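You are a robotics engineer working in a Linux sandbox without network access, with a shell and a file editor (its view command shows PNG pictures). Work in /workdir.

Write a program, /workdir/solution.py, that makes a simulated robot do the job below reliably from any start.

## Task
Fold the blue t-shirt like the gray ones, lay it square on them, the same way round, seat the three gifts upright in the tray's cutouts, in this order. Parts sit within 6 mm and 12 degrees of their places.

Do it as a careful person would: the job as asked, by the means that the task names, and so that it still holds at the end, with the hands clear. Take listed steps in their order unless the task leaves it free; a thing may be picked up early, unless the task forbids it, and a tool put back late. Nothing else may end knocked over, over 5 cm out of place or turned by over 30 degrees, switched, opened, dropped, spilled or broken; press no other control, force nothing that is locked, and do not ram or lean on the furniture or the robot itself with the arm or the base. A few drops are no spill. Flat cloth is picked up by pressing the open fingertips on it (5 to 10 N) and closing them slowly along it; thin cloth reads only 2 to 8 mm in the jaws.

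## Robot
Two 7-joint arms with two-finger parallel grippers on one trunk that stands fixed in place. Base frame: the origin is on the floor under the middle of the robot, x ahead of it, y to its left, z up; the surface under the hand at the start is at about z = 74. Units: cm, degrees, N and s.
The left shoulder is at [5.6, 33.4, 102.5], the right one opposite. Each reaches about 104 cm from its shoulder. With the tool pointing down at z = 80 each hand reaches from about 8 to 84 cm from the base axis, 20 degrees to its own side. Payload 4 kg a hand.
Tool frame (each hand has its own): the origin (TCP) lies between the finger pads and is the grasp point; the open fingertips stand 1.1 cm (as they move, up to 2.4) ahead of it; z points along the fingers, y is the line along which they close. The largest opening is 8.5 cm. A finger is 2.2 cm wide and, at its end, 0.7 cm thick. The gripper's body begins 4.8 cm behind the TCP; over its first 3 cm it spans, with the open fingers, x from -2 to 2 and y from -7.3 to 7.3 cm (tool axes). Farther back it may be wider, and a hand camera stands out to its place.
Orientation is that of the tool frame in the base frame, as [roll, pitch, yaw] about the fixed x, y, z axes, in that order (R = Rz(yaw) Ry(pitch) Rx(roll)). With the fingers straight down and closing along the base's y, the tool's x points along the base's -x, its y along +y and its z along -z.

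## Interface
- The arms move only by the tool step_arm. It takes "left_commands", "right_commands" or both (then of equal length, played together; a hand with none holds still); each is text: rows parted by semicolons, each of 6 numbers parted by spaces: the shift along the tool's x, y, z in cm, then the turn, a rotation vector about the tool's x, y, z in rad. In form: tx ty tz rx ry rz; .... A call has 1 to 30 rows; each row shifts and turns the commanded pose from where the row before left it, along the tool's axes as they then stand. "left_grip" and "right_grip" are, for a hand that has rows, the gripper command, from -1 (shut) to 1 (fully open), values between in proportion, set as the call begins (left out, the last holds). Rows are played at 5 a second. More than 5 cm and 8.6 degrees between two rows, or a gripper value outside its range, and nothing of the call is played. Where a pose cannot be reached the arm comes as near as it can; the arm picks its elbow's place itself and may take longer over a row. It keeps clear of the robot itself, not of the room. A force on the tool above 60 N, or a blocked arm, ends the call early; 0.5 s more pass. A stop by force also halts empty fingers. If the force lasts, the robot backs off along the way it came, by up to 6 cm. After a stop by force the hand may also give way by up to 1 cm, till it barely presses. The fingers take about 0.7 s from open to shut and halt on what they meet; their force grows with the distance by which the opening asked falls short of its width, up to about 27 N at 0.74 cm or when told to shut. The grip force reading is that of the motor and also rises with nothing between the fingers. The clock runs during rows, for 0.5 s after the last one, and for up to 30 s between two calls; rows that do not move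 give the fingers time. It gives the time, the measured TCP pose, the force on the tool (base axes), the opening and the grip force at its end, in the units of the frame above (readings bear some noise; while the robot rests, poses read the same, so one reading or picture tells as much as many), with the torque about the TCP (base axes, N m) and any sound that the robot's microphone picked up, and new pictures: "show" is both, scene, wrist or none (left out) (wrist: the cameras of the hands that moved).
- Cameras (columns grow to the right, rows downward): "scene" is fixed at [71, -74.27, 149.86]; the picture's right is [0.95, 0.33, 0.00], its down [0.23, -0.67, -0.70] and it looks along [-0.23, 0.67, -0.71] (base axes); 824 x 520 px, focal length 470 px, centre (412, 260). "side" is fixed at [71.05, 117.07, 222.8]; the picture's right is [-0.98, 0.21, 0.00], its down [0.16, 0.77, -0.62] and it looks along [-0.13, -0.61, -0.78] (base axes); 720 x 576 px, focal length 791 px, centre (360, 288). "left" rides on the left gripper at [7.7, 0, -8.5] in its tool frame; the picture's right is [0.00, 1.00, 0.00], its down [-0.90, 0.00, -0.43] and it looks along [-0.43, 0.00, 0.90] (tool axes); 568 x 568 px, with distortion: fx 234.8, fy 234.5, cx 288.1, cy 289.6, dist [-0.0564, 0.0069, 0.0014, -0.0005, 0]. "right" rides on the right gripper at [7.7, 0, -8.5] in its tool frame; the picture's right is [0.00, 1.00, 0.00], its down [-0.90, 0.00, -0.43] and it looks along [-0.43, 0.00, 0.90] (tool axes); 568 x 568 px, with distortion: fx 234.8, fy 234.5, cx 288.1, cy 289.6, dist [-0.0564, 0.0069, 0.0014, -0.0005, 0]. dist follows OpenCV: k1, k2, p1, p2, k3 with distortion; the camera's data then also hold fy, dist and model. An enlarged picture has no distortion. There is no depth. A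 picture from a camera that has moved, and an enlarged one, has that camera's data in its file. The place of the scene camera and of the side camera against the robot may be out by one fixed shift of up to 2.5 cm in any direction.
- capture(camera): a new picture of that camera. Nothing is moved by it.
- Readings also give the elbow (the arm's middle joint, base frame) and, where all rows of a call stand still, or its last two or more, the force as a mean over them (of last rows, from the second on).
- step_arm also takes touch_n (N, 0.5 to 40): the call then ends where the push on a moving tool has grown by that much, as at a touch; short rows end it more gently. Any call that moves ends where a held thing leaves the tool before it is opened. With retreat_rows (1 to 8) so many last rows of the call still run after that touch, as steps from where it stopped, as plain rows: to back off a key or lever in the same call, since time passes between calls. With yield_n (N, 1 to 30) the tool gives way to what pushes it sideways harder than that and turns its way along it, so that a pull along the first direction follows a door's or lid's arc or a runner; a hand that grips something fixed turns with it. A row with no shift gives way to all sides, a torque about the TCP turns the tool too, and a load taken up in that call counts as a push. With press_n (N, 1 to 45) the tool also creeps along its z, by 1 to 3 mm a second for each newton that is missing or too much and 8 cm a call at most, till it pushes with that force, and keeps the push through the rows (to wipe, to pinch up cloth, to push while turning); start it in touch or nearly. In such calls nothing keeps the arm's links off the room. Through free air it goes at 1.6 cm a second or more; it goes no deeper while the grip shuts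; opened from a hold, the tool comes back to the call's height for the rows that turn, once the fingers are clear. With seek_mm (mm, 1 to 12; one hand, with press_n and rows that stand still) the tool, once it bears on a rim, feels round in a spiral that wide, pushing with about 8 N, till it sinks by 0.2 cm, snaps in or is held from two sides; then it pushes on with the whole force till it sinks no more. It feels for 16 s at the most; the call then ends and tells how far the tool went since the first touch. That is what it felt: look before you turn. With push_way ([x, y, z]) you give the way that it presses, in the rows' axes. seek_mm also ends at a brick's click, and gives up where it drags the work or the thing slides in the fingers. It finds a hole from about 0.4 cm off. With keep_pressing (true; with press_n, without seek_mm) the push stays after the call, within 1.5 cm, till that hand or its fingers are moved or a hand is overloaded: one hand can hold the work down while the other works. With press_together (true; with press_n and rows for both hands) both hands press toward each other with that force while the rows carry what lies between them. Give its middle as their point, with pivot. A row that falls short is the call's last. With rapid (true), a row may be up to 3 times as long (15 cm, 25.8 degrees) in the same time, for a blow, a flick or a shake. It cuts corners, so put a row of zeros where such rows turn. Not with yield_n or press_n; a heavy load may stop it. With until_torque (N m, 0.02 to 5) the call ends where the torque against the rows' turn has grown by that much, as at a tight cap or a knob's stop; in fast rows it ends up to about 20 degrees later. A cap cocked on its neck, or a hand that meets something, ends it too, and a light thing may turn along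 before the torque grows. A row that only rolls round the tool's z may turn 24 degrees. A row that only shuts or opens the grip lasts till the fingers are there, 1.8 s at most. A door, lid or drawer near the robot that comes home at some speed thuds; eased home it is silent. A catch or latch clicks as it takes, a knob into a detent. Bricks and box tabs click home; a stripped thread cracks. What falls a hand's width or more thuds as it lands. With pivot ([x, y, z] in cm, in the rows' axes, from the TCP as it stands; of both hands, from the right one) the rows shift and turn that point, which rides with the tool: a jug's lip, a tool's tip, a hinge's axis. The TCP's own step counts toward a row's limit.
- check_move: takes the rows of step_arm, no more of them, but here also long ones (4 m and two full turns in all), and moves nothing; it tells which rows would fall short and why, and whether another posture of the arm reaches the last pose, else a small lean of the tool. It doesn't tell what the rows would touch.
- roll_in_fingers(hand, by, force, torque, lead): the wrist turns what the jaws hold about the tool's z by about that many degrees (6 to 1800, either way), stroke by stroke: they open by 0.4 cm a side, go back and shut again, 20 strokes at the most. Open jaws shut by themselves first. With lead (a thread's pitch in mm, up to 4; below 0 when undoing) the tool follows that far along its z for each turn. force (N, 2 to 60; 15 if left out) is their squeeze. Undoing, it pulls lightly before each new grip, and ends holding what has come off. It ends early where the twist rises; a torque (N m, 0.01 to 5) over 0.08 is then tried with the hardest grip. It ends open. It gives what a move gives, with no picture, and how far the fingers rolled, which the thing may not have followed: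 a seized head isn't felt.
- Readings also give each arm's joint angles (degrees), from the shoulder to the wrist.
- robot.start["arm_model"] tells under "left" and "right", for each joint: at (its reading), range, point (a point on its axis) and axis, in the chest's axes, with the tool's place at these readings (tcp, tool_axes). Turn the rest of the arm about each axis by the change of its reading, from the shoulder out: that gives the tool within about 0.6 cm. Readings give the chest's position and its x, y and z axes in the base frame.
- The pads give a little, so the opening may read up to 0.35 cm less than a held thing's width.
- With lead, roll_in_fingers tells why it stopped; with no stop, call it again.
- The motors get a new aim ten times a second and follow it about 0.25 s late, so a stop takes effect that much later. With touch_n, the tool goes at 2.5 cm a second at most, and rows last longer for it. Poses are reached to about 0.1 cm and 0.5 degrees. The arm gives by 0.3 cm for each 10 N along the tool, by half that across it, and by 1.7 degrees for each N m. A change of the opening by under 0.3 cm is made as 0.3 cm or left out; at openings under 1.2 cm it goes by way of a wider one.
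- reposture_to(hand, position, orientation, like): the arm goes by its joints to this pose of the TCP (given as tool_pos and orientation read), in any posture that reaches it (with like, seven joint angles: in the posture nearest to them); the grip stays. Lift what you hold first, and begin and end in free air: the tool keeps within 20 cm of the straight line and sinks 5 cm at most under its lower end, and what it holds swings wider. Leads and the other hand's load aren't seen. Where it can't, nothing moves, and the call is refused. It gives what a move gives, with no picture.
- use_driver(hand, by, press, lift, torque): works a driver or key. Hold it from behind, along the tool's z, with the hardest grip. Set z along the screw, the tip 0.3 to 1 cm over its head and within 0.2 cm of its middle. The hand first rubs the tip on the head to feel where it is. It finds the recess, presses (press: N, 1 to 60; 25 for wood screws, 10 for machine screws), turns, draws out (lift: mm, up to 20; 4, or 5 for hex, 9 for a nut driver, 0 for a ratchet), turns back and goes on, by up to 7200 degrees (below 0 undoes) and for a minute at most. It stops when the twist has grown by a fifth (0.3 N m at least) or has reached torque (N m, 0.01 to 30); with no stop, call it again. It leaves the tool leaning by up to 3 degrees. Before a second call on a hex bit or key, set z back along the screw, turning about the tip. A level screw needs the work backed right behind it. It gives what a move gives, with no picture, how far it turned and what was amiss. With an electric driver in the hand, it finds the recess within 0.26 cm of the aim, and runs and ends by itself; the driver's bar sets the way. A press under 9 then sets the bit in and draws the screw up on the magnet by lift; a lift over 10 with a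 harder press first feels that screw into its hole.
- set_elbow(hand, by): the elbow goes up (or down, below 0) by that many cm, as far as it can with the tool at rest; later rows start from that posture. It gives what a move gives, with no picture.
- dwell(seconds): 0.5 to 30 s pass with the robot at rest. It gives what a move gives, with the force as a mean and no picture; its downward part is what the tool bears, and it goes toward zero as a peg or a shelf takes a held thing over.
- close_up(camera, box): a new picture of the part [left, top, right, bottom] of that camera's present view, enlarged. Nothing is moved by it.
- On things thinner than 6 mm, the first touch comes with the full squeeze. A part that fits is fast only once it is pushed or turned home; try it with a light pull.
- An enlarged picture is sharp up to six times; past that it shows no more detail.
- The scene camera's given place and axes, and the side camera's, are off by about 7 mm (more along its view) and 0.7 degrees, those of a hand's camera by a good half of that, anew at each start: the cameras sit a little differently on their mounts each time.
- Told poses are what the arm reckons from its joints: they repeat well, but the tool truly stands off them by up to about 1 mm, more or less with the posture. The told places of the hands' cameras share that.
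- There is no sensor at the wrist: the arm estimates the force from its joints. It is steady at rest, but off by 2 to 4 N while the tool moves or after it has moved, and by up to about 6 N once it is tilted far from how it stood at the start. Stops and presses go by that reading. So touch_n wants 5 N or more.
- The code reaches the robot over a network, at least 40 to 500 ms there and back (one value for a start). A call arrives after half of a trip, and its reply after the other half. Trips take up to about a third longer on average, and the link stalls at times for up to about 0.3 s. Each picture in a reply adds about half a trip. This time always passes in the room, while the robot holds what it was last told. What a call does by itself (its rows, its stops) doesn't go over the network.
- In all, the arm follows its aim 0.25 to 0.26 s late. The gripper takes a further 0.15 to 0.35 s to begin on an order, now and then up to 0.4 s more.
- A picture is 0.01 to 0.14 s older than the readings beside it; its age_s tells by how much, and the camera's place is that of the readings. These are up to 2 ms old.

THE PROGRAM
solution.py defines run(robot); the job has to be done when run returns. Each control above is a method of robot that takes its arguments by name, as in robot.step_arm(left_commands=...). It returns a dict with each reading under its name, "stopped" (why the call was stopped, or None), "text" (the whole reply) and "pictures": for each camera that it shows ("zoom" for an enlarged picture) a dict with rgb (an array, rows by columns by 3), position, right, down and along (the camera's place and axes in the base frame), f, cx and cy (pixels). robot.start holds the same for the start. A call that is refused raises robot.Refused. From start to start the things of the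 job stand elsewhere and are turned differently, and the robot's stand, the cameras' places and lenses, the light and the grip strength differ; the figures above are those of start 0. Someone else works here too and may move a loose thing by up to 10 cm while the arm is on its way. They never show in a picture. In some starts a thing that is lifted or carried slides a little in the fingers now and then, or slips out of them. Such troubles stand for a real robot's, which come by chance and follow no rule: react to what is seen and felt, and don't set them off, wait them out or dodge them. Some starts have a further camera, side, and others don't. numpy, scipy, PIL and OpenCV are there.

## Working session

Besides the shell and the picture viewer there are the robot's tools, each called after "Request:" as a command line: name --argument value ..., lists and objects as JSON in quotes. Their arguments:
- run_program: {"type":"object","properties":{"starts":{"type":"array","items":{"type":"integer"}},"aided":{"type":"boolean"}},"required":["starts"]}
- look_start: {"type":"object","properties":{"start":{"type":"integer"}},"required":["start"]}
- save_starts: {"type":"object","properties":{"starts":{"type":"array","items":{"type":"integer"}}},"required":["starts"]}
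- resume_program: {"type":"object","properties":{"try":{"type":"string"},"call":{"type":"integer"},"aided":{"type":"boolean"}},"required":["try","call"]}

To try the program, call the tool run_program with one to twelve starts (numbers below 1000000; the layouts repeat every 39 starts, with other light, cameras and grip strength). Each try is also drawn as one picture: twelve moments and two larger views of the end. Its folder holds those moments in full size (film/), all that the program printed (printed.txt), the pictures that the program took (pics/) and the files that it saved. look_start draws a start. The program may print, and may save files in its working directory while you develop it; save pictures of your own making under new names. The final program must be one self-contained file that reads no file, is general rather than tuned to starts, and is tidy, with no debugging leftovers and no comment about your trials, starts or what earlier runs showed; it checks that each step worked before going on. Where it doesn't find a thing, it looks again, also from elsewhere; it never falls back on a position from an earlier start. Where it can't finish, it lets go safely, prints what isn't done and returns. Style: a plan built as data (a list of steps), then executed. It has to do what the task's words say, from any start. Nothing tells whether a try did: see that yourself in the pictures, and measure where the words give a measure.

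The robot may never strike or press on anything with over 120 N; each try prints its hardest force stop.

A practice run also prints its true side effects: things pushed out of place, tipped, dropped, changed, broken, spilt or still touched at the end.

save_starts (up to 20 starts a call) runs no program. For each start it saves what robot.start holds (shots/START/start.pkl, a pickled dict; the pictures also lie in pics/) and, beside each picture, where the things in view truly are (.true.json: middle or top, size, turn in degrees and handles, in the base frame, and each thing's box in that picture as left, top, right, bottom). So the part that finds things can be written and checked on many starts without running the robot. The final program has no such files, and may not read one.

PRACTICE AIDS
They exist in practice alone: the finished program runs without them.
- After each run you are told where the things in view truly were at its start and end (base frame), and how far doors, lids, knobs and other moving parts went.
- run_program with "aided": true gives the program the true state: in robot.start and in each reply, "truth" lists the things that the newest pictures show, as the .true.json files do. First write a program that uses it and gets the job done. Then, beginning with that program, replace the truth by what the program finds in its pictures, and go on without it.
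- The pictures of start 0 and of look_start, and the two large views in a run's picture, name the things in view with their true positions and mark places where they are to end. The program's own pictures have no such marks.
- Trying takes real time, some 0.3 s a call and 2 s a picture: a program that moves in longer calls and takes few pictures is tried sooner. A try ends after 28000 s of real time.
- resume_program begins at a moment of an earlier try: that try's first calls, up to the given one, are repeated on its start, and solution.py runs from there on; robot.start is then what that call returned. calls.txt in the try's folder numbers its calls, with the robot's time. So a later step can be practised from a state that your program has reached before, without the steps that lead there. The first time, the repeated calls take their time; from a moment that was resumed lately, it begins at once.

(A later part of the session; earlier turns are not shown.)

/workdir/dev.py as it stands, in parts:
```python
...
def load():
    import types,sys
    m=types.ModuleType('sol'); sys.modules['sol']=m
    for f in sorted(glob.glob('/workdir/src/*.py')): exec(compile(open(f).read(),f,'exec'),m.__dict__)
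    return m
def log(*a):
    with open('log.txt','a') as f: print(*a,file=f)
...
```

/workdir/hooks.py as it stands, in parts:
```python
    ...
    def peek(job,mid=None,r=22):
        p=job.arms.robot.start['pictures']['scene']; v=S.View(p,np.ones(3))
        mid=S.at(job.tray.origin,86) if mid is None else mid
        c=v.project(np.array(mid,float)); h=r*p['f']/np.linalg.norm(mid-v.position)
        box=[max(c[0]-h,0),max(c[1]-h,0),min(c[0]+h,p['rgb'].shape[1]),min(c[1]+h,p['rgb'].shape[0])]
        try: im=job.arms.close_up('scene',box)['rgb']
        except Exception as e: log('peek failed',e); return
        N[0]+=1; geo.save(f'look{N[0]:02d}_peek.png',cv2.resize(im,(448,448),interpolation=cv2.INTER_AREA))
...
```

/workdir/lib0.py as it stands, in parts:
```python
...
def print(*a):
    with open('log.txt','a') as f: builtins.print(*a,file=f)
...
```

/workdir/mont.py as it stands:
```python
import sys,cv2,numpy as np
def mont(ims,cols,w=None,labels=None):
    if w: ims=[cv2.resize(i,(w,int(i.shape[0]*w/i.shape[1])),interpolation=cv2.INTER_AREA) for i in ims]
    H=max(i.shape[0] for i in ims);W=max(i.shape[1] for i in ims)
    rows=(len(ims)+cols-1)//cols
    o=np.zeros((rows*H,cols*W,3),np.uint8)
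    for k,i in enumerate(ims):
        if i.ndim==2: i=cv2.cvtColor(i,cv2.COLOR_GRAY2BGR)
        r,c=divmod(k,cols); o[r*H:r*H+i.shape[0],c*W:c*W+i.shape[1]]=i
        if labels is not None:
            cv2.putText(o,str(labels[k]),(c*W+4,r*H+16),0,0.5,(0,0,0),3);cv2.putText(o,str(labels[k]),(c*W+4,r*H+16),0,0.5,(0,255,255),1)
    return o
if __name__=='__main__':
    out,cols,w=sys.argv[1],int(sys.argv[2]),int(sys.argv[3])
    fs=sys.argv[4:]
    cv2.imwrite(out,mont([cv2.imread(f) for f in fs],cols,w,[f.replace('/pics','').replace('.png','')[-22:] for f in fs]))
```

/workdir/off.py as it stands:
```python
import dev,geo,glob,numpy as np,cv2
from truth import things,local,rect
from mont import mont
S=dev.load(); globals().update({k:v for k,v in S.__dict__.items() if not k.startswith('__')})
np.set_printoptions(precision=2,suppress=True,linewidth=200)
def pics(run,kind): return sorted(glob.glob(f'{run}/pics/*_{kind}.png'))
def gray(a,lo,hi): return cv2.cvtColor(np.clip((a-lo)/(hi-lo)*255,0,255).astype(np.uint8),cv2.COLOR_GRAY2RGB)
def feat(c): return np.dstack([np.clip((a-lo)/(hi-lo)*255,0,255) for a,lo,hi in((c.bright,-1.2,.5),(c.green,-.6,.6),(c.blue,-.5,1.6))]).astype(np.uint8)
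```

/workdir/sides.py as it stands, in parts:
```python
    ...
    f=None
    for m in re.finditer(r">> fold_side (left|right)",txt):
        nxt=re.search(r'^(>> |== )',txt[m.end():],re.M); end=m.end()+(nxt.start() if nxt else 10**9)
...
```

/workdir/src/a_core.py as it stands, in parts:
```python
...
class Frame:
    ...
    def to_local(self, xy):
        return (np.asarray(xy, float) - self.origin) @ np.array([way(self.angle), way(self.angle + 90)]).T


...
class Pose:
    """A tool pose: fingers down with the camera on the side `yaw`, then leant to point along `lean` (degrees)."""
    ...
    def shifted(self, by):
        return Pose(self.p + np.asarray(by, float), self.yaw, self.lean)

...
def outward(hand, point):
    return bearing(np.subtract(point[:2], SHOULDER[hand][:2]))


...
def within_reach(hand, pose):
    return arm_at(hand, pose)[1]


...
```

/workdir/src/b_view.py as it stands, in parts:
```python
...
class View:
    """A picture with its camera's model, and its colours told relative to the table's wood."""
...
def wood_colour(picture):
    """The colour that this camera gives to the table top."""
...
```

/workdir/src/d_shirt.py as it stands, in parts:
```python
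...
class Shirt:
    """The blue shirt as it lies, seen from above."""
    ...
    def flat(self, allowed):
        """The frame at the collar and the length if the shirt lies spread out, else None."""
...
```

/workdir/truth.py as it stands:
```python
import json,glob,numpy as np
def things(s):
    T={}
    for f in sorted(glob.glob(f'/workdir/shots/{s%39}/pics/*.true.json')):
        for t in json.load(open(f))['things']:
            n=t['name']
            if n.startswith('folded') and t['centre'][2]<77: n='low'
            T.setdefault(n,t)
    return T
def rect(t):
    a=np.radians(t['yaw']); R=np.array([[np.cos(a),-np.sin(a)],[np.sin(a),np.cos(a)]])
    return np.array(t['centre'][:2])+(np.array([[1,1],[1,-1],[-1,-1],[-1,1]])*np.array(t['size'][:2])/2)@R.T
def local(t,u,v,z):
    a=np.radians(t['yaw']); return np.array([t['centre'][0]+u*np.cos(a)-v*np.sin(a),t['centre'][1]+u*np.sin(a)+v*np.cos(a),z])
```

```bash
cd /workdir; python3 fin.py 'runs/016*'; sed -i 's/r">> fold_side (left|right)"/r"(?:>> fold_side |== fold the shirt.s )(left|right)"/' sides.py; python3 sides.py 'runs/016*'
```

```text
2030 u -12.4(-12.0)..9.7  v -8.2(-7.9)..9.7(9.0) area 352 tips [-7.7  7.3 -7.9 -6. ] pile err [0.  0.2]
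2032 u -11.2(-10.9)..10.0  v -9.7(-9.0)..9.2(8.7) area 361 tips [-7.9  6.9 -7.3 -7.5] pile err [0.4 0. ]
2034 u -10.5(-10.2)..12.2  v -11.2(-9.8)..7.2(7.0) area 368 tips [-5.8  6.2 -7.1 -7. ] pile err [ 0.1 -0.4]
2037 u -10.0(-10.0)..11.2  v -9.2(-8.4)..8.4(7.9) area 342 tips [-5.7  5.8 -5.4 -6.5] pile err [ 0.7 -0.2]
2040 u -9.6(-9.5)..12.6  v -9.5(-8.5)..8.8(8.6) area 377 tips [-6.1  6.8 -6.3 -6.9] pile err [-0.1  0.1]
2042 u -11.2(-11.0)..9.9  v -10.1(-9.4)..8.7(8.0) area 342 tips [-7.6  7.  -8.2 -6.7] pile err [0.4 0. ]
2030 r 1 (17,16.4)>1.3 mid 8.8 (41,15.4)>2.5 mid 9.0 | line 7.3 8.0 8.7 9.0 9.0 8.5 | moved [ 0.2 -0.3] 0.2 | collar -5.7 3.8 > -6.1 4.0
2030 l 1 (11,22.0)>-5.0 mid 8.5 (41,14.0)>3.0 mid 8.5 | line 8.4 8.4 8.3 8.0 6.8 6.2 | moved [0. 0.] 0.0 | collar -6.1 4.0 > -5.4 5.3 8.2
2032 r 1 (14,19.8)>-0.7 mid 9.6 (39,12.6)>4.2 mid 8.4 | line 7.1 7.6 7.3 7.5 7.3 6.8 | moved [ 0.3 -0.7] -0.1 | collar -4.5 4.9 > -4.4 5.0
2032 l 2 (12,18.0)>1.5 mid 9.8 (41,11.5)>4.2 mid 7.8 | line 9.3 9.5 9.7 9.8 9.1 8.1 | moved [0. 0.] 0.0 | collar -4.4 5.0 > -4.4 5.1
2034 r 1 (15,19.9)>-0.9 mid 9.5 (41,14.1)>3.0 mid 8.6 | line 7.1 7.0 6.9 6.8 6.7 6.3 | moved [ 0.3 -0.6] 0.0 | collar -5.1 3.6 > -5.6 4.2
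2034 l 1 (9,22.5)>-2.1 mid 10.2 (41,13.5)>5.7 mid 9.6 | line 9.7 9.6 9.7 9.8 9.6 9.3 | moved [0. 0.] 0.0 | collar -5.6 4.2 > -5.3 4.8
2037 r 1 (12,20.5)>-2.3 mid 9.1 (41,13.9)>4.1 mid 9.0 | line 9.8 8.9 8.2 8.3 8.3 8.1 | moved [ 0.2 -0.1] -0.9 | collar -4.6 4.6 > -4.6 4.9
2037 l 2 (13,17.3)>-0.3 mid 8.5 (35,14.8)>3.0 mid 8.9 | line 6.3 6.6 6.7 7.2 7.8 8.9 | moved [0. 0.] 0.0 | collar -4.6 4.9 > -4.7 5.8
2040 r 1 (11,22.4)>-3.9 mid 9.3 (39,15.3)>2.1 mid 8.7 | line 9.4 9.5 9.2 8.2 7.3 6.1 | moved [1.7 1.7] -5.1 | collar -4.8 5.1 > -7.5 2.8
2040 l 2 (8,21.1)>-4.6 mid 8.2 (40,9.9)>4.2 mid 7.1 | line 7.1 7.4 7.7 8.7 9.3 8.1 | moved [0. 0.] 0.0 | collar -7.5 2.8 > -7.5 3.4 6.6
2042 r 1 (12,18.0)>-0.1 mid 9.0 (39,14.4)>3.1 mid 8.8 | line 6.8 6.9 7.0 7.2 7.3 6.8 | moved [0.7 0.1] -0.5 | collar -5.5 4.2 > -6.3 4.0
2042 l 2 (13,19.4)>0.4 mid 9.9 (40,9.8)>3.2 mid 6.5 | line 9.9 10.0 9.8 9.6 9.6 8.9 | moved [0. 0.] 0.0 | collar -6.3 4.0 > -6.1 4.2
```

View /workdir/v/a.png

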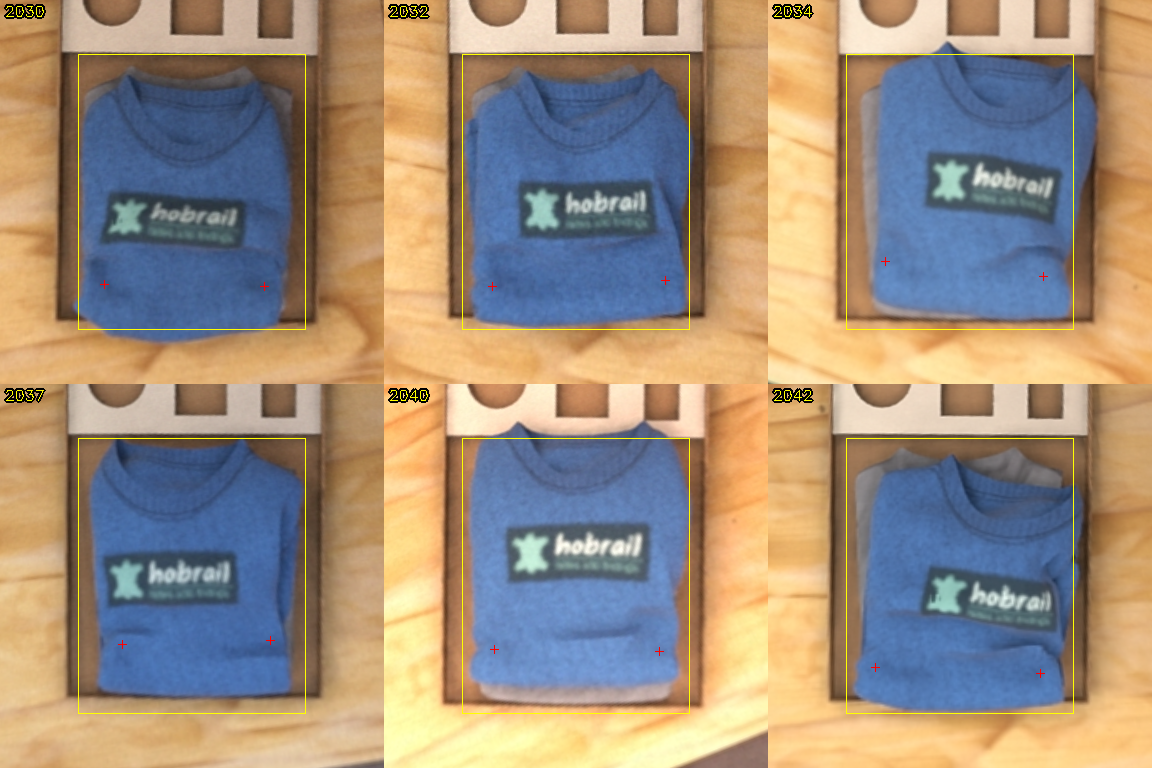

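```bash
cd /workdir; python3 -c "
import glob,cv2
from mont import mont
fs=[sorted(glob.glob(r+'/look*peek.png'))[-1] for r in sorted(glob.glob('runs/016*'))]
cv2.imwrite('v/a.png',mont([cv2.imread(f) for f in fs],3,448,[f[14:18] for f in fs]))
"; cat shots/0/*scene*.true.json 2>/dev/null | head -c 2500; ls shots/0 shots/0/pics; ls runs/016_start2030 | head -40
```

```text
shots/0:
pics
start.pkl

shots/0/pics:
000_left.json
000_left.png
000_left.true.json
000_right.json
000_right.png
000_right.true.json
000_scene.json
000_scene.png
000_scene.true.json
000_side.json
000_side.png
000_side.true.json
calls.txt
film
film.png
gift08_tin.png
gift09_purse.png
gift10_brush.png
gift11_tin.png
gift12_tin.png
gift13_tin.png
gift14_tin.png
gift15_tin.png
gift16_tin.png
gift17_cut.png
gift18_tin.png
gift19_tin.png
gift20_purse.png
gift21_purse.png
gift22_cut.png
gift23_purse.png
gift24_purse.png
gift25_purse.png
gift26_cut.png
gift27_purse.png
gift28_purse.png
gift29_brush.png
gift30_brush.png
gift31_cut.png
gift32_brush.png
gift33_brush.png
log.txt
look01_spread_shirt.png
look02_shake_out.png
look03_lay_flat.png
look04_fold_side.png
look05_fold_side.png
look06_fold_hem_up.png
look07_square_shirt.png
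look34_peek.png
pics
printed.txt
```

View /workdir/v/a.png

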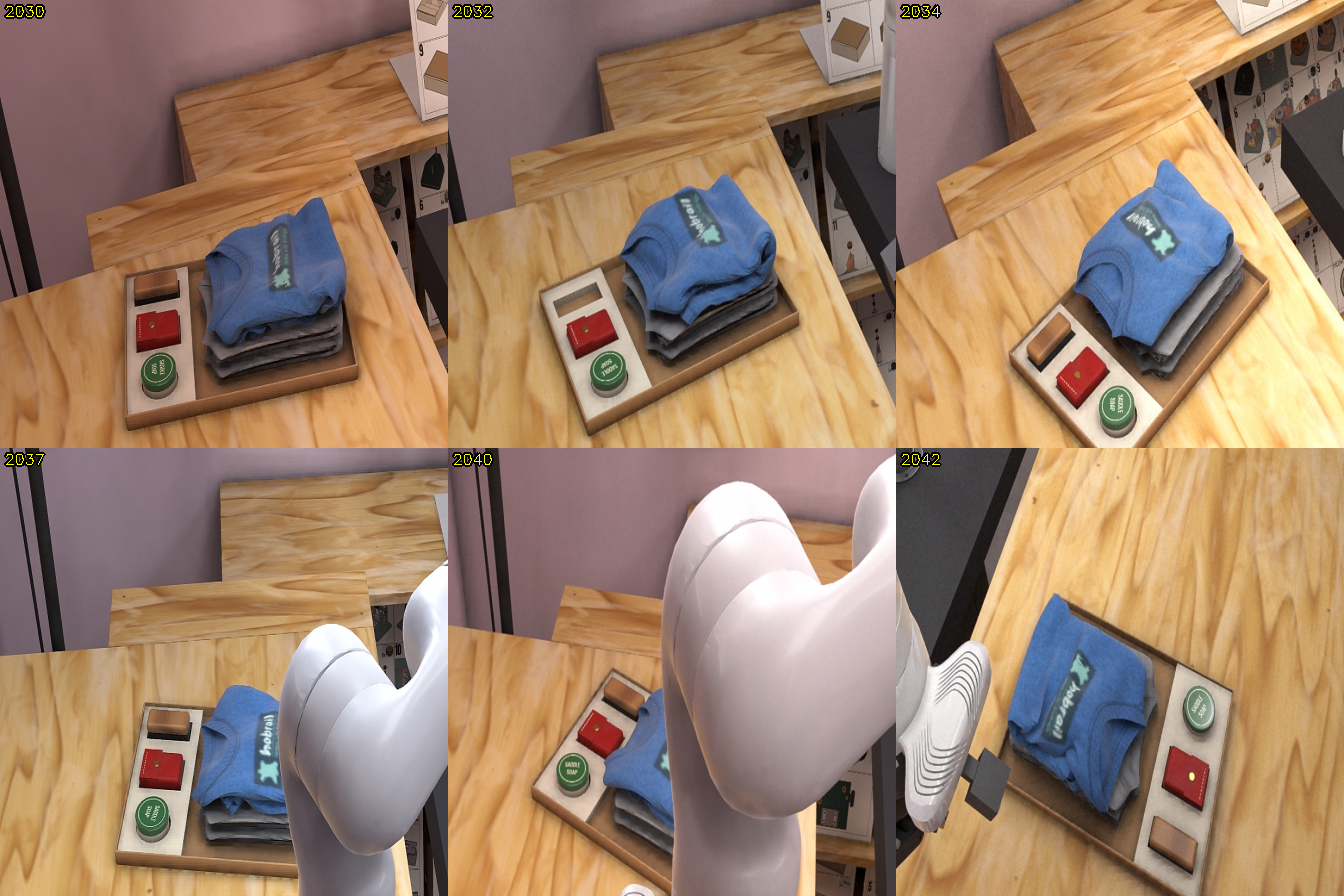

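```bash
cd /workdir; python3 -c "
import glob,cv2
from mont import mont
ims=[];lab=[]
for r in sorted(glob.glob('runs/016*')):
    fs=sorted(glob.glob(r+'/look*.png')); k=[i for i,f in enumerate(fs) if 'fold_side' in f]; h=[i for i,f in enumerate(fs) if 'fold_hem' in f]
    for i in (k[0]-1,k[0],k[-1],h[0]): ims.append(cv2.imread(fs[i])); lab.append(r[-4:]+' '+fs[i].split('look')[1][:8])
cv2.imwrite('v/a.png',mont(ims[:12],4,380,lab[:12])); cv2.imwrite('v/b.png',mont(ims[12:],4,380,lab[12:]))
"
```

```text
(no output)
```

View /workdir/v/a.png

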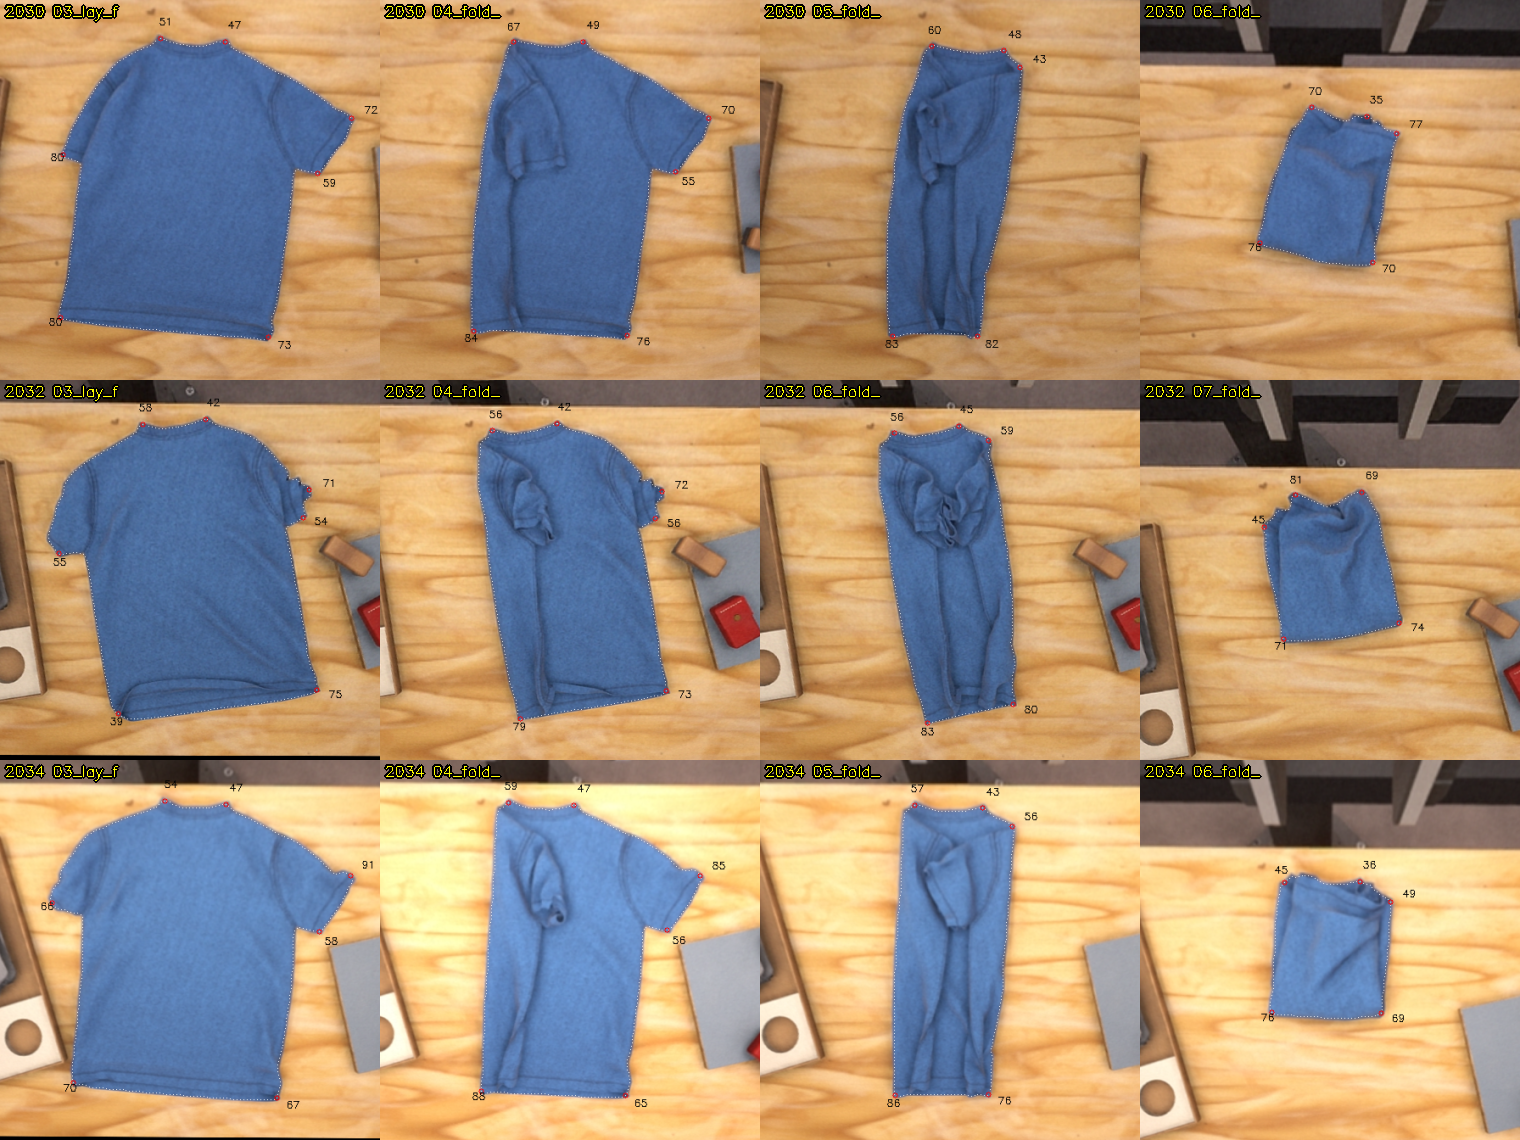

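View /workdir/v/b.png

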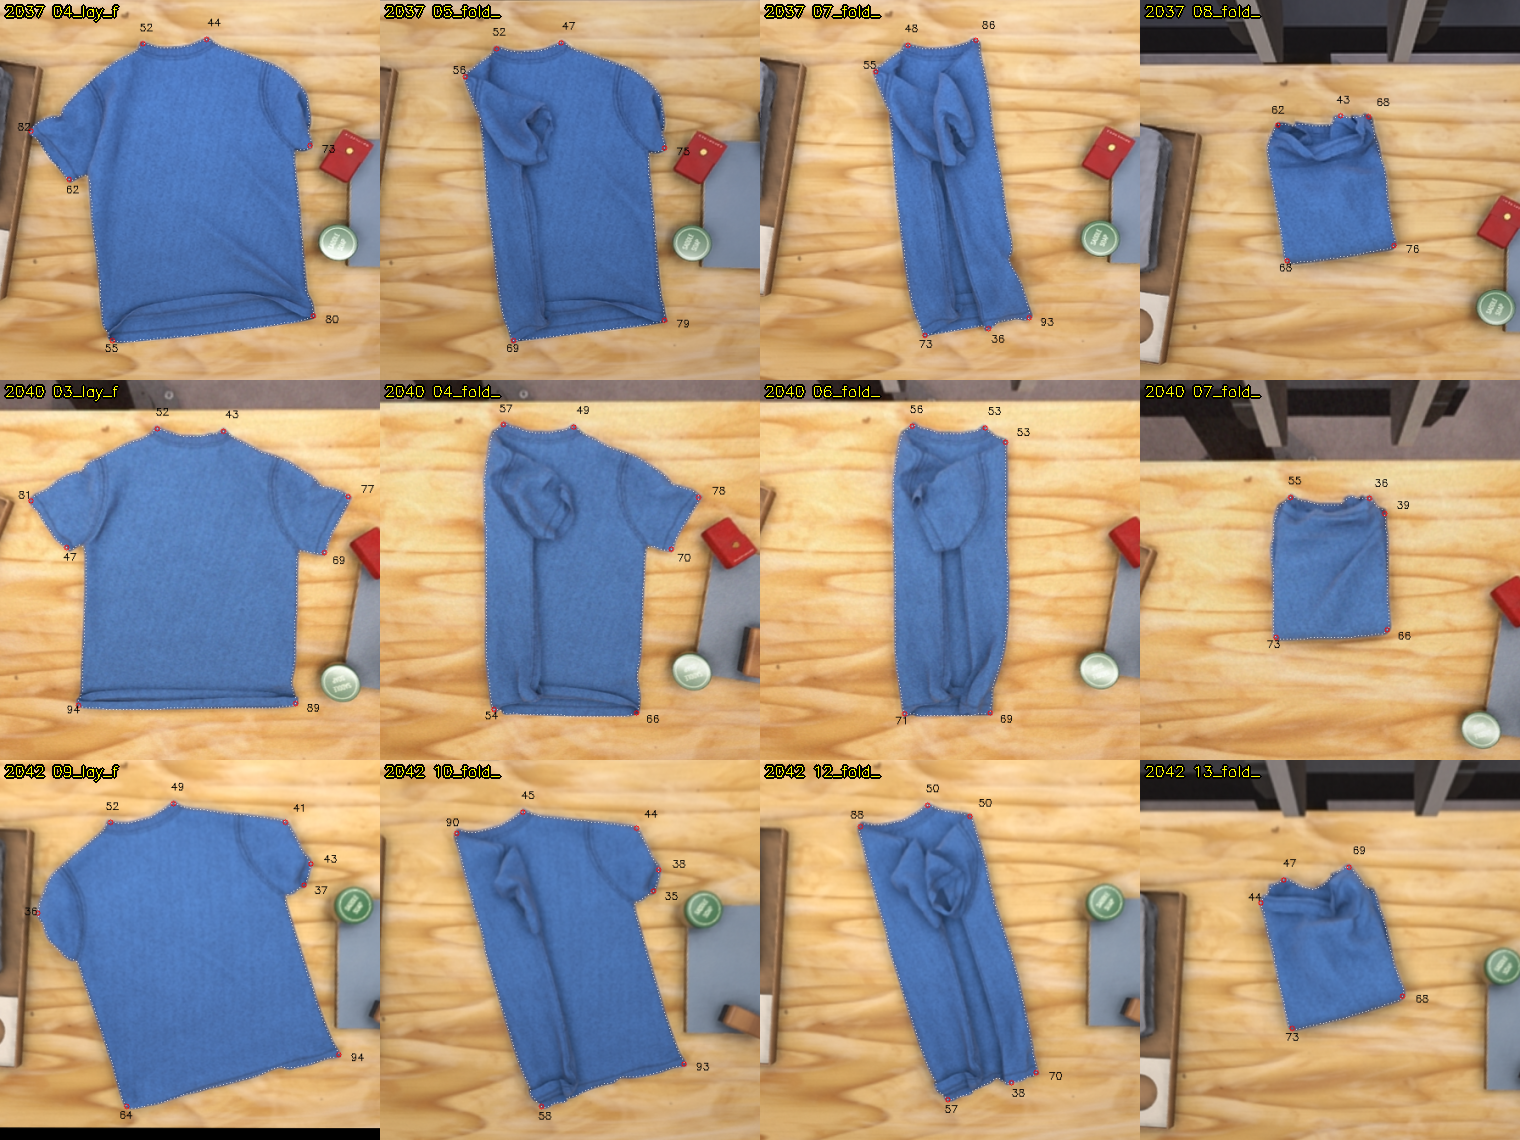

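```bash
cd /workdir; grep -h SHIFT runs/016*/log.txt | awk 'NR%2==0' | cut -c1-200; cat > sides.py <<'E'
"""side folds: pinch, release and the resulting fold line in the flat shirt's collar-true frame"""
import re,sys
from off import *
from scipy.spatial.transform import Rotation as Rot
def tip(m): return np.array(m[2].split(','),float)+2.4*Rot.from_euler('xyz',np.array(m[3].split(','),float),degrees=True).as_matrix()[:,2]
def collar(shirt,f):
    c=[f.to_local(k.xy) for k in shirt.corners]; c=[p for p in c if p[0]<3 and abs(p[1])<9]
    return ' '.join(f'{p[1]:.1f}' for p in sorted(c,key=lambda p:p[1]))
for r in sorted(glob.glob(sys.argv[1])):
    txt=open(r+'/log.txt').read(); W={}; SH={}
    for h in HANDS:
        W[h]=wood_colour(geo.load(r+'/pics/'+re.search(r"capture .*'"+h+r"'.* pic (\S+)",txt)[1]))
        SH[h]=np.array(re.findall("'"+h+r"': array\(\[(.*?)\]\)",txt)[-1].split(','),float)
    def look(m): return Shirt([View(geo.load(r+'/pics/'+m[2]),W[m[1]],SH[m[1]])],74.6)
    pics=list(re.finditer(r"close_up .*'camera': '(left|right)'.* pic (\S+)",txt))
    f=None
    for m in re.finditer(r"== fold the shirt.s (left|right)",txt):
        nxt=re.search(r'^(== )',txt[m.end():],re.M); end=m.end()+(nxt.start() if nxt else 10**9)
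        after=[p for p in pics if m.end()<p.start()<end]; before=[p for p in pics if p.start()<m.start()][-1]
        if not after: continue
        side=SIDE[m[1]]; a,b=look(before),look(after[-1])
        if m[1]=='right':
            fl=a.flat(9)
            if not fl: continue
            f,L=fl
        if f is None: continue
        rows=list(re.finditer(r'^    ([lr]) \[(.*?)\] \[(.*?)\] F\[.*?\] w(\S+)/(\S+)',txt[m.end():end],re.M)); held={}; moves=[]
        for x in rows:
            if float(x[4])<1.5 and float(x[4])>.05: held.setdefault(x[1],[]).append(tip(x))
            elif x[1] in held: p=held.pop(x[1]); moves.append((f.to_local(p[0][:2])*[1,side],f.to_local(p[-1][:2])*[1,side]))
        moves.sort(key=lambda t:t[0][0])
        u,v=(f.to_local(b.ring)*[1,side]).T; ua,va=(f.to_local(a.ring)*[1,side]).T
        print(r[-4:],m[1][0],before[1][0]+after[-1][1][0],len(after),' '.join(f'({p[0]:.0f},{p[1]:.1f})>{q[1]:.1f} mid {(p[1]+q[1])/2:.1f}' for p,q in moves),'| line',' '.join(f'{v[np.abs(u-k)<.5].max():.1f}' for k in (4,8,12,20,30,38)),'| far side moved',' '.join(f'{v[np.abs(u-k)<.5].min()-va[np.abs(ua-k)<.5].min():.1f}' for k in (22,38)),'| collar',collar(a,f),'>',collar(b,f))
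E
python3 sides.py 'runs/016*'
```

```text
SHIFT {'left': array([ 0.23093365, -0.22444783, -0.10749608]), 'right': array([0.17817177, 0.08846886, 0.0423709 ])}
SHIFT {'left': array([-0.03733872, -0.01748586, -0.0083746 ]), 'right': array([-0.00322257, -0.09476481, -0.04538625])}
SHIFT {'left': array([0.44077524, 0.15149805, 0.07255783]), 'right': array([-0.00261147, -0.13493526, -0.06462531])}
SHIFT {'left': array([-0.31476631, -0.29769494, -0.14257673]), 'right': array([0., 0., 0.])}
SHIFT {'left': array([0.22203891, 0.27465179, 0.13154055]), 'right': array([0., 0., 0.])}
SHIFT {'left': array([0.43279398, 0.0172891 , 0.00828037]), 'right': array([0., 0., 0.])}
2030 r ll 1 (16,16.2)>1.1 mid 8.6 (40,15.2)>2.3 mid 8.8 | line 7.6 8.3 9.0 9.3 9.3 8.7 | far side moved 0.0 0.1 | collar -5.7 3.8 > -6.3 3.7
2030 l ll 1 (11,21.9)>-5.1 mid 8.4 (40,14.1)>3.1 mid 8.6 | line 8.1 8.1 8.0 7.8 6.6 6.0 | far side moved 0.2 0.5 | collar -6.3 3.7 > -5.8 5.0 7.9
2032 r ll 1 (14,19.9)>-0.6 mid 9.6 (39,12.6)>4.2 mid 8.4 | line 7.9 8.4 8.0 8.3 8.0 7.5 | far side moved -0.1 0.3 | collar -4.4 4.9 > -5.2 4.2
2032 l ll 2 (12,17.3)>0.7 mid 9.0 (41,10.7)>3.4 mid 7.1 | line 8.6 8.7 9.0 9.1 8.4 7.6 | far side moved 0.1 0.6 | collar -5.2 4.2 > -5.2 4.3 8.5
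2034 r ll 1 (15,19.4)>-1.3 mid 9.0 (41,13.7)>2.6 mid 8.1 | line 7.7 7.6 7.5 7.4 7.3 6.9 | far side moved 0.3 0.0 | collar -5.3 3.9 > -6.2 3.8
2034 l ll 1 (10,22.5)>-2.2 mid 10.1 (41,13.4)>5.6 mid 9.5 | line 9.2 9.0 9.1 9.2 9.1 8.7 | far side moved 0.4 1.0 | collar -6.2 3.8 > -6.1 4.2 8.9
2037 r ll 1 (12,20.8)>-2.0 mid 9.4 (40,14.1)>4.3 mid 9.2 | line 10.0 9.1 8.5 8.7 8.8 8.7 | far side moved 0.0 0.0 | collar -4.4 4.9 > -4.9 4.9
2037 l ll 2 (13,16.7)>-0.9 mid 7.9 (35,13.9)>2.0 mid 8.0 | line 6.1 6.4 6.4 6.7 7.2 8.1 | far side moved 0.1 0.4 | collar -4.9 4.9 > -4.5 5.5
2040 r ll 1 (11,22.2)>-4.1 mid 9.0 (39,15.1)>1.8 mid 8.4 | line 7.9 8.5 8.4 8.3 8.2 7.9 | far side moved 0.8 1.2 | collar -4.8 4.9 > -5.8 4.6
2040 l ll 2 (12,22.2)>-3.5 mid 9.3 (43,8.2)>2.7 mid 5.4 | line 8.2 8.5 8.4 8.5 8.5 6.9 | far side moved 0.2 0.4 | collar -5.8 4.6 > -5.8 5.0 8.1
2042 r ll 1 (13,17.6)>-0.6 mid 8.5 (39,14.0)>2.7 mid 8.4 | line 6.7 6.8 7.0 7.3 7.4 7.2 | far side moved 0.2 0.6 | collar -5.6 4.1 > -6.3 4.1
2042 l ll 2 (14,19.8)>0.7 mid 10.3 (41,9.9)>3.3 mid 6.6 | line 9.9 10.0 9.9 9.5 9.5 8.7 | far side moved 0.1 0.3 | collar -6.3 4.1 > -5.9 4.2
```

```bash
cd /workdir; cat off.py truth.py sub.py mont.py geo.py | head -120; python3 -c "
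import json
for t in json.load(open('shots/0/pics/000_scene.true.json')):
    if 'shirt' in str(t.get('name')): print(t)
" 2>&1 | cut -c1-900
```

```text
import dev,geo,glob,numpy as np,cv2
from truth import things,local,rect
from mont import mont
S=dev.load(); globals().update({k:v for k,v in S.__dict__.items() if not k.startswith('__')})
np.set_printoptions(precision=2,suppress=True,linewidth=200)
def pics(run,kind): return sorted(glob.glob(f'{run}/pics/*_{kind}.png'))
def gray(a,lo,hi): return cv2.cvtColor(np.clip((a-lo)/(hi-lo)*255,0,255).astype(np.uint8),cv2.COLOR_GRAY2RGB)
def feat(c): return np.dstack([np.clip((a-lo)/(hi-lo)*255,0,255) for a,lo,hi in((c.bright,-1.2,.5),(c.green,-.6,.6),(c.blue,-.5,1.6))]).astype(np.uint8)
import json,glob,numpy as np
def things(s):
    T={}
    for f in sorted(glob.glob(f'/workdir/shots/{s%39}/pics/*.true.json')):
        for t in json.load(open(f))['things']:
            n=t['name']
            if n.startswith('folded') and t['centre'][2]<77: n='low'
            T.setdefault(n,t)
    return T
def rect(t):
    a=np.radians(t['yaw']); R=np.array([[np.cos(a),-np.sin(a)],[np.sin(a),np.cos(a)]])
    return np.array(t['centre'][:2])+(np.array([[1,1],[1,-1],[-1,-1],[-1,1]])*np.array(t['size'][:2])/2)@R.T
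def local(t,u,v,z):
    a=np.radians(t['yaw']); return np.array([t['centre'][0]+u*np.cos(a)-v*np.sin(a),t['centre'][1]+u*np.sin(a)+v*np.cos(a),z])
def sub(p,*pairs):
    s=open(p).read()
    for a,b in pairs:
        assert a in s,(p,a); s=s.replace(a,b)
    open(p,'w').write(s)
def between(p,a,b,new):
    s=open(p).read(); i=s.index(a); j=s.index(b,i+1) if b else len(s); open(p,'w').write(s[:i]+new+s[j:])
import sys,cv2,numpy as np
def mont(ims,cols,w=None,labels=None):
    if w: ims=[cv2.resize(i,(w,int(i.shape[0]*w/i.shape[1])),interpolation=cv2.INTER_AREA) for i in ims]
    H=max(i.shape[0] for i in ims);W=max(i.shape[1] for i in ims)
    rows=(len(ims)+cols-1)//cols
    o=np.zeros((rows*H,cols*W,3),np.uint8)
    for k,i in enumerate(ims):
        if i.ndim==2: i=cv2.cvtColor(i,cv2.COLOR_GRAY2BGR)
        r,c=divmod(k,cols); o[r*H:r*H+i.shape[0],c*W:c*W+i.shape[1]]=i
        if labels is not None:
            cv2.putText(o,str(labels[k]),(c*W+4,r*H+16),0,0.5,(0,0,0),3);cv2.putText(o,str(labels[k]),(c*W+4,r*H+16),0,0.5,(0,255,255),1)
    return o
if __name__=='__main__':
    out,cols,w=sys.argv[1],int(sys.argv[2]),int(sys.argv[3])
    fs=sys.argv[4:]
    cv2.imwrite(out,mont([cv2.imread(f) for f in fs],cols,w,[f.replace('/pics','').replace('.png','')[-22:] for f in fs]))
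import numpy as np, cv2, json
def load(path):
    p=json.load(open(path.replace('.png','.json')))
    p={k:(np.array(v,float) if isinstance(v,list) else v) for k,v in p.items()}
    p['rgb']=cv2.imread(path)[:,:,::-1].copy()
    return p
def project(p,X):
    d=np.asarray(X,float)-p['position']
    z=d@p['along']; zz=np.where(z>1e-3,z,np.nan)
    x=d@p['right']/zz; y=d@p['down']/zz
    if p.get('dist') is not None:
        k1,k2,p1,p2,k3=p['dist']; r2=x*x+y*y
        k=1+r2*(k1+r2*(k2+r2*k3))
        x,y=x*k+2*p1*x*y+p2*(r2+2*x*x), y*k+p1*(r2+2*y*y)+2*p2*x*y
    return np.stack([p['cx']+p['f']*x,p['cy']+p.get('fy',p['f'])*y],-1)
def rays(p,uv):
    uv=np.asarray(uv,float)
    x0=(uv[...,0]-p['cx'])/p['f']; y0=(uv[...,1]-p['cy'])/p.get('fy',p['f'])
    x,y=x0,y0
    if p.get('dist') is not None:
        k1,k2,p1,p2,k3=p['dist']
        for _ in range(12):
            r2=x*x+y*y; k=1+r2*(k1+r2*(k2+r2*k3))
            x,y=(x0-2*p1*x*y-p2*(r2+2*x*x))/k,(y0-p1*(r2+2*y*y)-2*p2*x*y)/k
    return x[...,None]*p['right']+y[...,None]*p['down']+p['along']
def onplane(p,uv,z):
    r=rays(p,uv); t=(z-p['position'][2])/r[...,2]
    return p['position']+r*t[...,None]
def ortho(p,z,x0,x1,y0,y1,ppc):
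    """rows = x, cols = y (as the hand camera sees it)"""
    xs=x0+(np.arange(int((x1-x0)*ppc))+.5)/ppc; ys=y0+(np.arange(int((y1-y0)*ppc))+.5)/ppc
    X=np.stack(np.broadcast_arrays(xs[:,None],ys[None,:],np.float64(z)),-1)
    uv=np.nan_to_num(project(p,X),nan=-1e4).astype(np.float32)
    return cv2.remap(p['rgb'],uv[...,0],uv[...,1],cv2.INTER_LINEAR)
def grid(im,x0,y0,ppc,step=10):
    im=im.copy()
    for x in range(int(np.ceil(x0/step))*step,int(x0+im.shape[0]/ppc)+1,step):
        r=int((x-x0)*ppc); im[r:r+1,::3]=0; cv2.putText(im,str(x),(0,r),0,0.4,(255,0,0),1)
    for y in range(int(np.ceil(y0/step))*step,int(y0+im.shape[1]/ppc)+1,step):
        c=int((y-y0)*ppc); im[::3,c:c+1]=0; cv2.putText(im,str(y),(c,10),0,0.4,(255,0,0),1)
    return im
def save(n,im): cv2.imwrite(n,im[:,:,::-1] if im.ndim==3 else im)
Traceback (most recent call last):
  File "<string>", line 4, in <module>
    if 'shirt' in str(t.get('name')): print(t)
                      ^^^^^
AttributeError: 'str' object has no attribute 'get'
```

```bash
cd /workdir; python3 -c "
from off import *
T=things(0)
for n,t in T.items():
    if 'shirt' in n or n=='low': print(t)
# reach for calibration over the pile
for s in range(39):
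    T=things(s); c=np.array(T['folded gray t-shirt']['centre'][:2]); o=[]
    for hand in HANDS:
      for swing in (-90,90):
        point=at(c,PILE_TOP); heading=outward(hand,point)
        poses=[Pose(point+[0,0,23],heading+swing,lean*way(heading)) for lean in range(0,31,3)]
        ok=[3*k for k,p in enumerate(poses) if within_reach(hand,p.shifted(-p.R@CAMERA_PLACE))]
        o.append(ok[0] if ok else None)
    print(s,c,round(T['folded gray t-shirt']['yaw']+90),o,end=' | ' if s%3<2 else '\n')
" 2>&1 | cut -c1-1100
```

```text
{'name': 'blue t-shirt', 'centre': [52.3, 5.9, 77.2], 'corners': [[42.2, 11.1, 74.4], [57.1, -5.8, 74.8], [62.1, 1.5, 74.2], [45.2, 15.9, 74.4]], 'top_z': 85.1, 'own_corners': [[44.4, 5.5, 74.1], [51.6, 6.4, 74.1], [57.2, -3.9, 74.1], [46.8, 13.6, 74.1]], 'lies_open': 0.21, 'neck': [60.7, 3.7, 74.5], 'box': [101, 208, 206, 318]}
{'name': 'folded gray t-shirt', 'centre': [64.4, -19.5, 77.5], 'size': [18.9, 22.9, 2.1], 'yaw': 175.0, 'tilt': 0, 'foot_top_z': [76.5, 78.6], 'box': [-17, 281, 104, 365]}
{'name': 'folded gray t-shirt', 'centre': [63.9, -20.1, 75.4], 'size': [18.9, 22.9, 2.1], 'yaw': 174.0, 'tilt': 0, 'foot_top_z': [74.2, 76.6], 'box': [-4, 276, 110, 358]}
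0 [ 64.4 -19.5] 265 [30, 30, 0, 0] | 1 [ 48.3 -41.8] -14 [None, None, 0, 0] | 2 [ 45.5 -36.5] -8 [None, None, 0, 0]
3 [ 39.1 -25.2] -17 [3, 3, 0, 0] | 4 [ 49.9 -17.7] 9 [3, 3, 0, 0] | 5 [ 45.4 -22.2] -21 [3, 3, 0, 0]
6 [ 50.1 -29.4] 18 [24, 24, 0, 0] | 7 [ 49.2 -31.3] -2 [27, 27, 0, 0] | 8 [ 59.8 -23.5] 74 [30, 30, 0, 0]
9 [ 43.  -23.5] -9 [3, 3, 0, 0] | 10 [ 41.2 -25.9] 11 [6, 6, 0, 0] | 11 [ 40.3 -34.4] 1 [24, 24, 0, 0]
12 [ 47.4 -16.6] -22 [0, 0, 0, 0] | 13 [ 48.1 -34.9] -8 [None, None, 0, 0] | 14 [ 46.3 -23.2] -3 [9, 9, 0, 0]
15 [ 56.4 -15. ] -7 [9, 9, 0, 0] | 16 [ 44.1 -34.8] 12 [30, 30, 0, 0] | 17 [ 52.5 -29.1] 23 [27, 27, 0, 0]
18 [ 45.8 -17. ] -12 [0, 0, 0, 0] | 19 [ 38.7 -25.5] -10 [3, 3, 0, 0] | 20 [ 50.2 -29.2] 9 [24, 24, 0, 0]
21 [ 45.8 -32. ] -1 [24, 24, 0, 0] | 22 [ 56.2 -19.3] -18 [15, 15, 0, 0] | 23 [ 56.  -15.9] 22 [9, 9, 0, 0]
24 [ 50.5 -38.9] 1 [None, None, 0, 0] | 25 [ 43.1 -31.7] 4 [21, 21, 0, 0] | 26 [ 55.5 -30.2] 7 [None, None, 0, 0]
27 [ 46.4 -18.8] 10 [0, 0, 0, 0] | 28 [ 48.7 -17.8] -3 [0, 0, 0, 0] | 29 [ 41.2 -28.3] -17 [12, 12, 0, 0]
30 [ 40.5 -31. ] 2 [15, 15, 0, 0] | 31 [ 45.7 -26.3] -8 [12, 12, 0, 0] | 32 [ 41.7 -24.9] -7 [6, 6, 0, 0]
33 [ 40.9 -29.8] 6 [15, 15, 0, 0] | 34 [ 55.9 -20.4] -12 [18, 18, 0, 0] | 35 [ 42.5 -24.2] -2 [3, 3, 0, 0]
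36 [ 47.3 -33. ] -10 [30, 30, 0, 0] | 37 [ 41.8 -30.6] -19 [18, 18, 0, 0] | 38 [ 55.8 -28.2] -22 [None, None, 0, 0]
```

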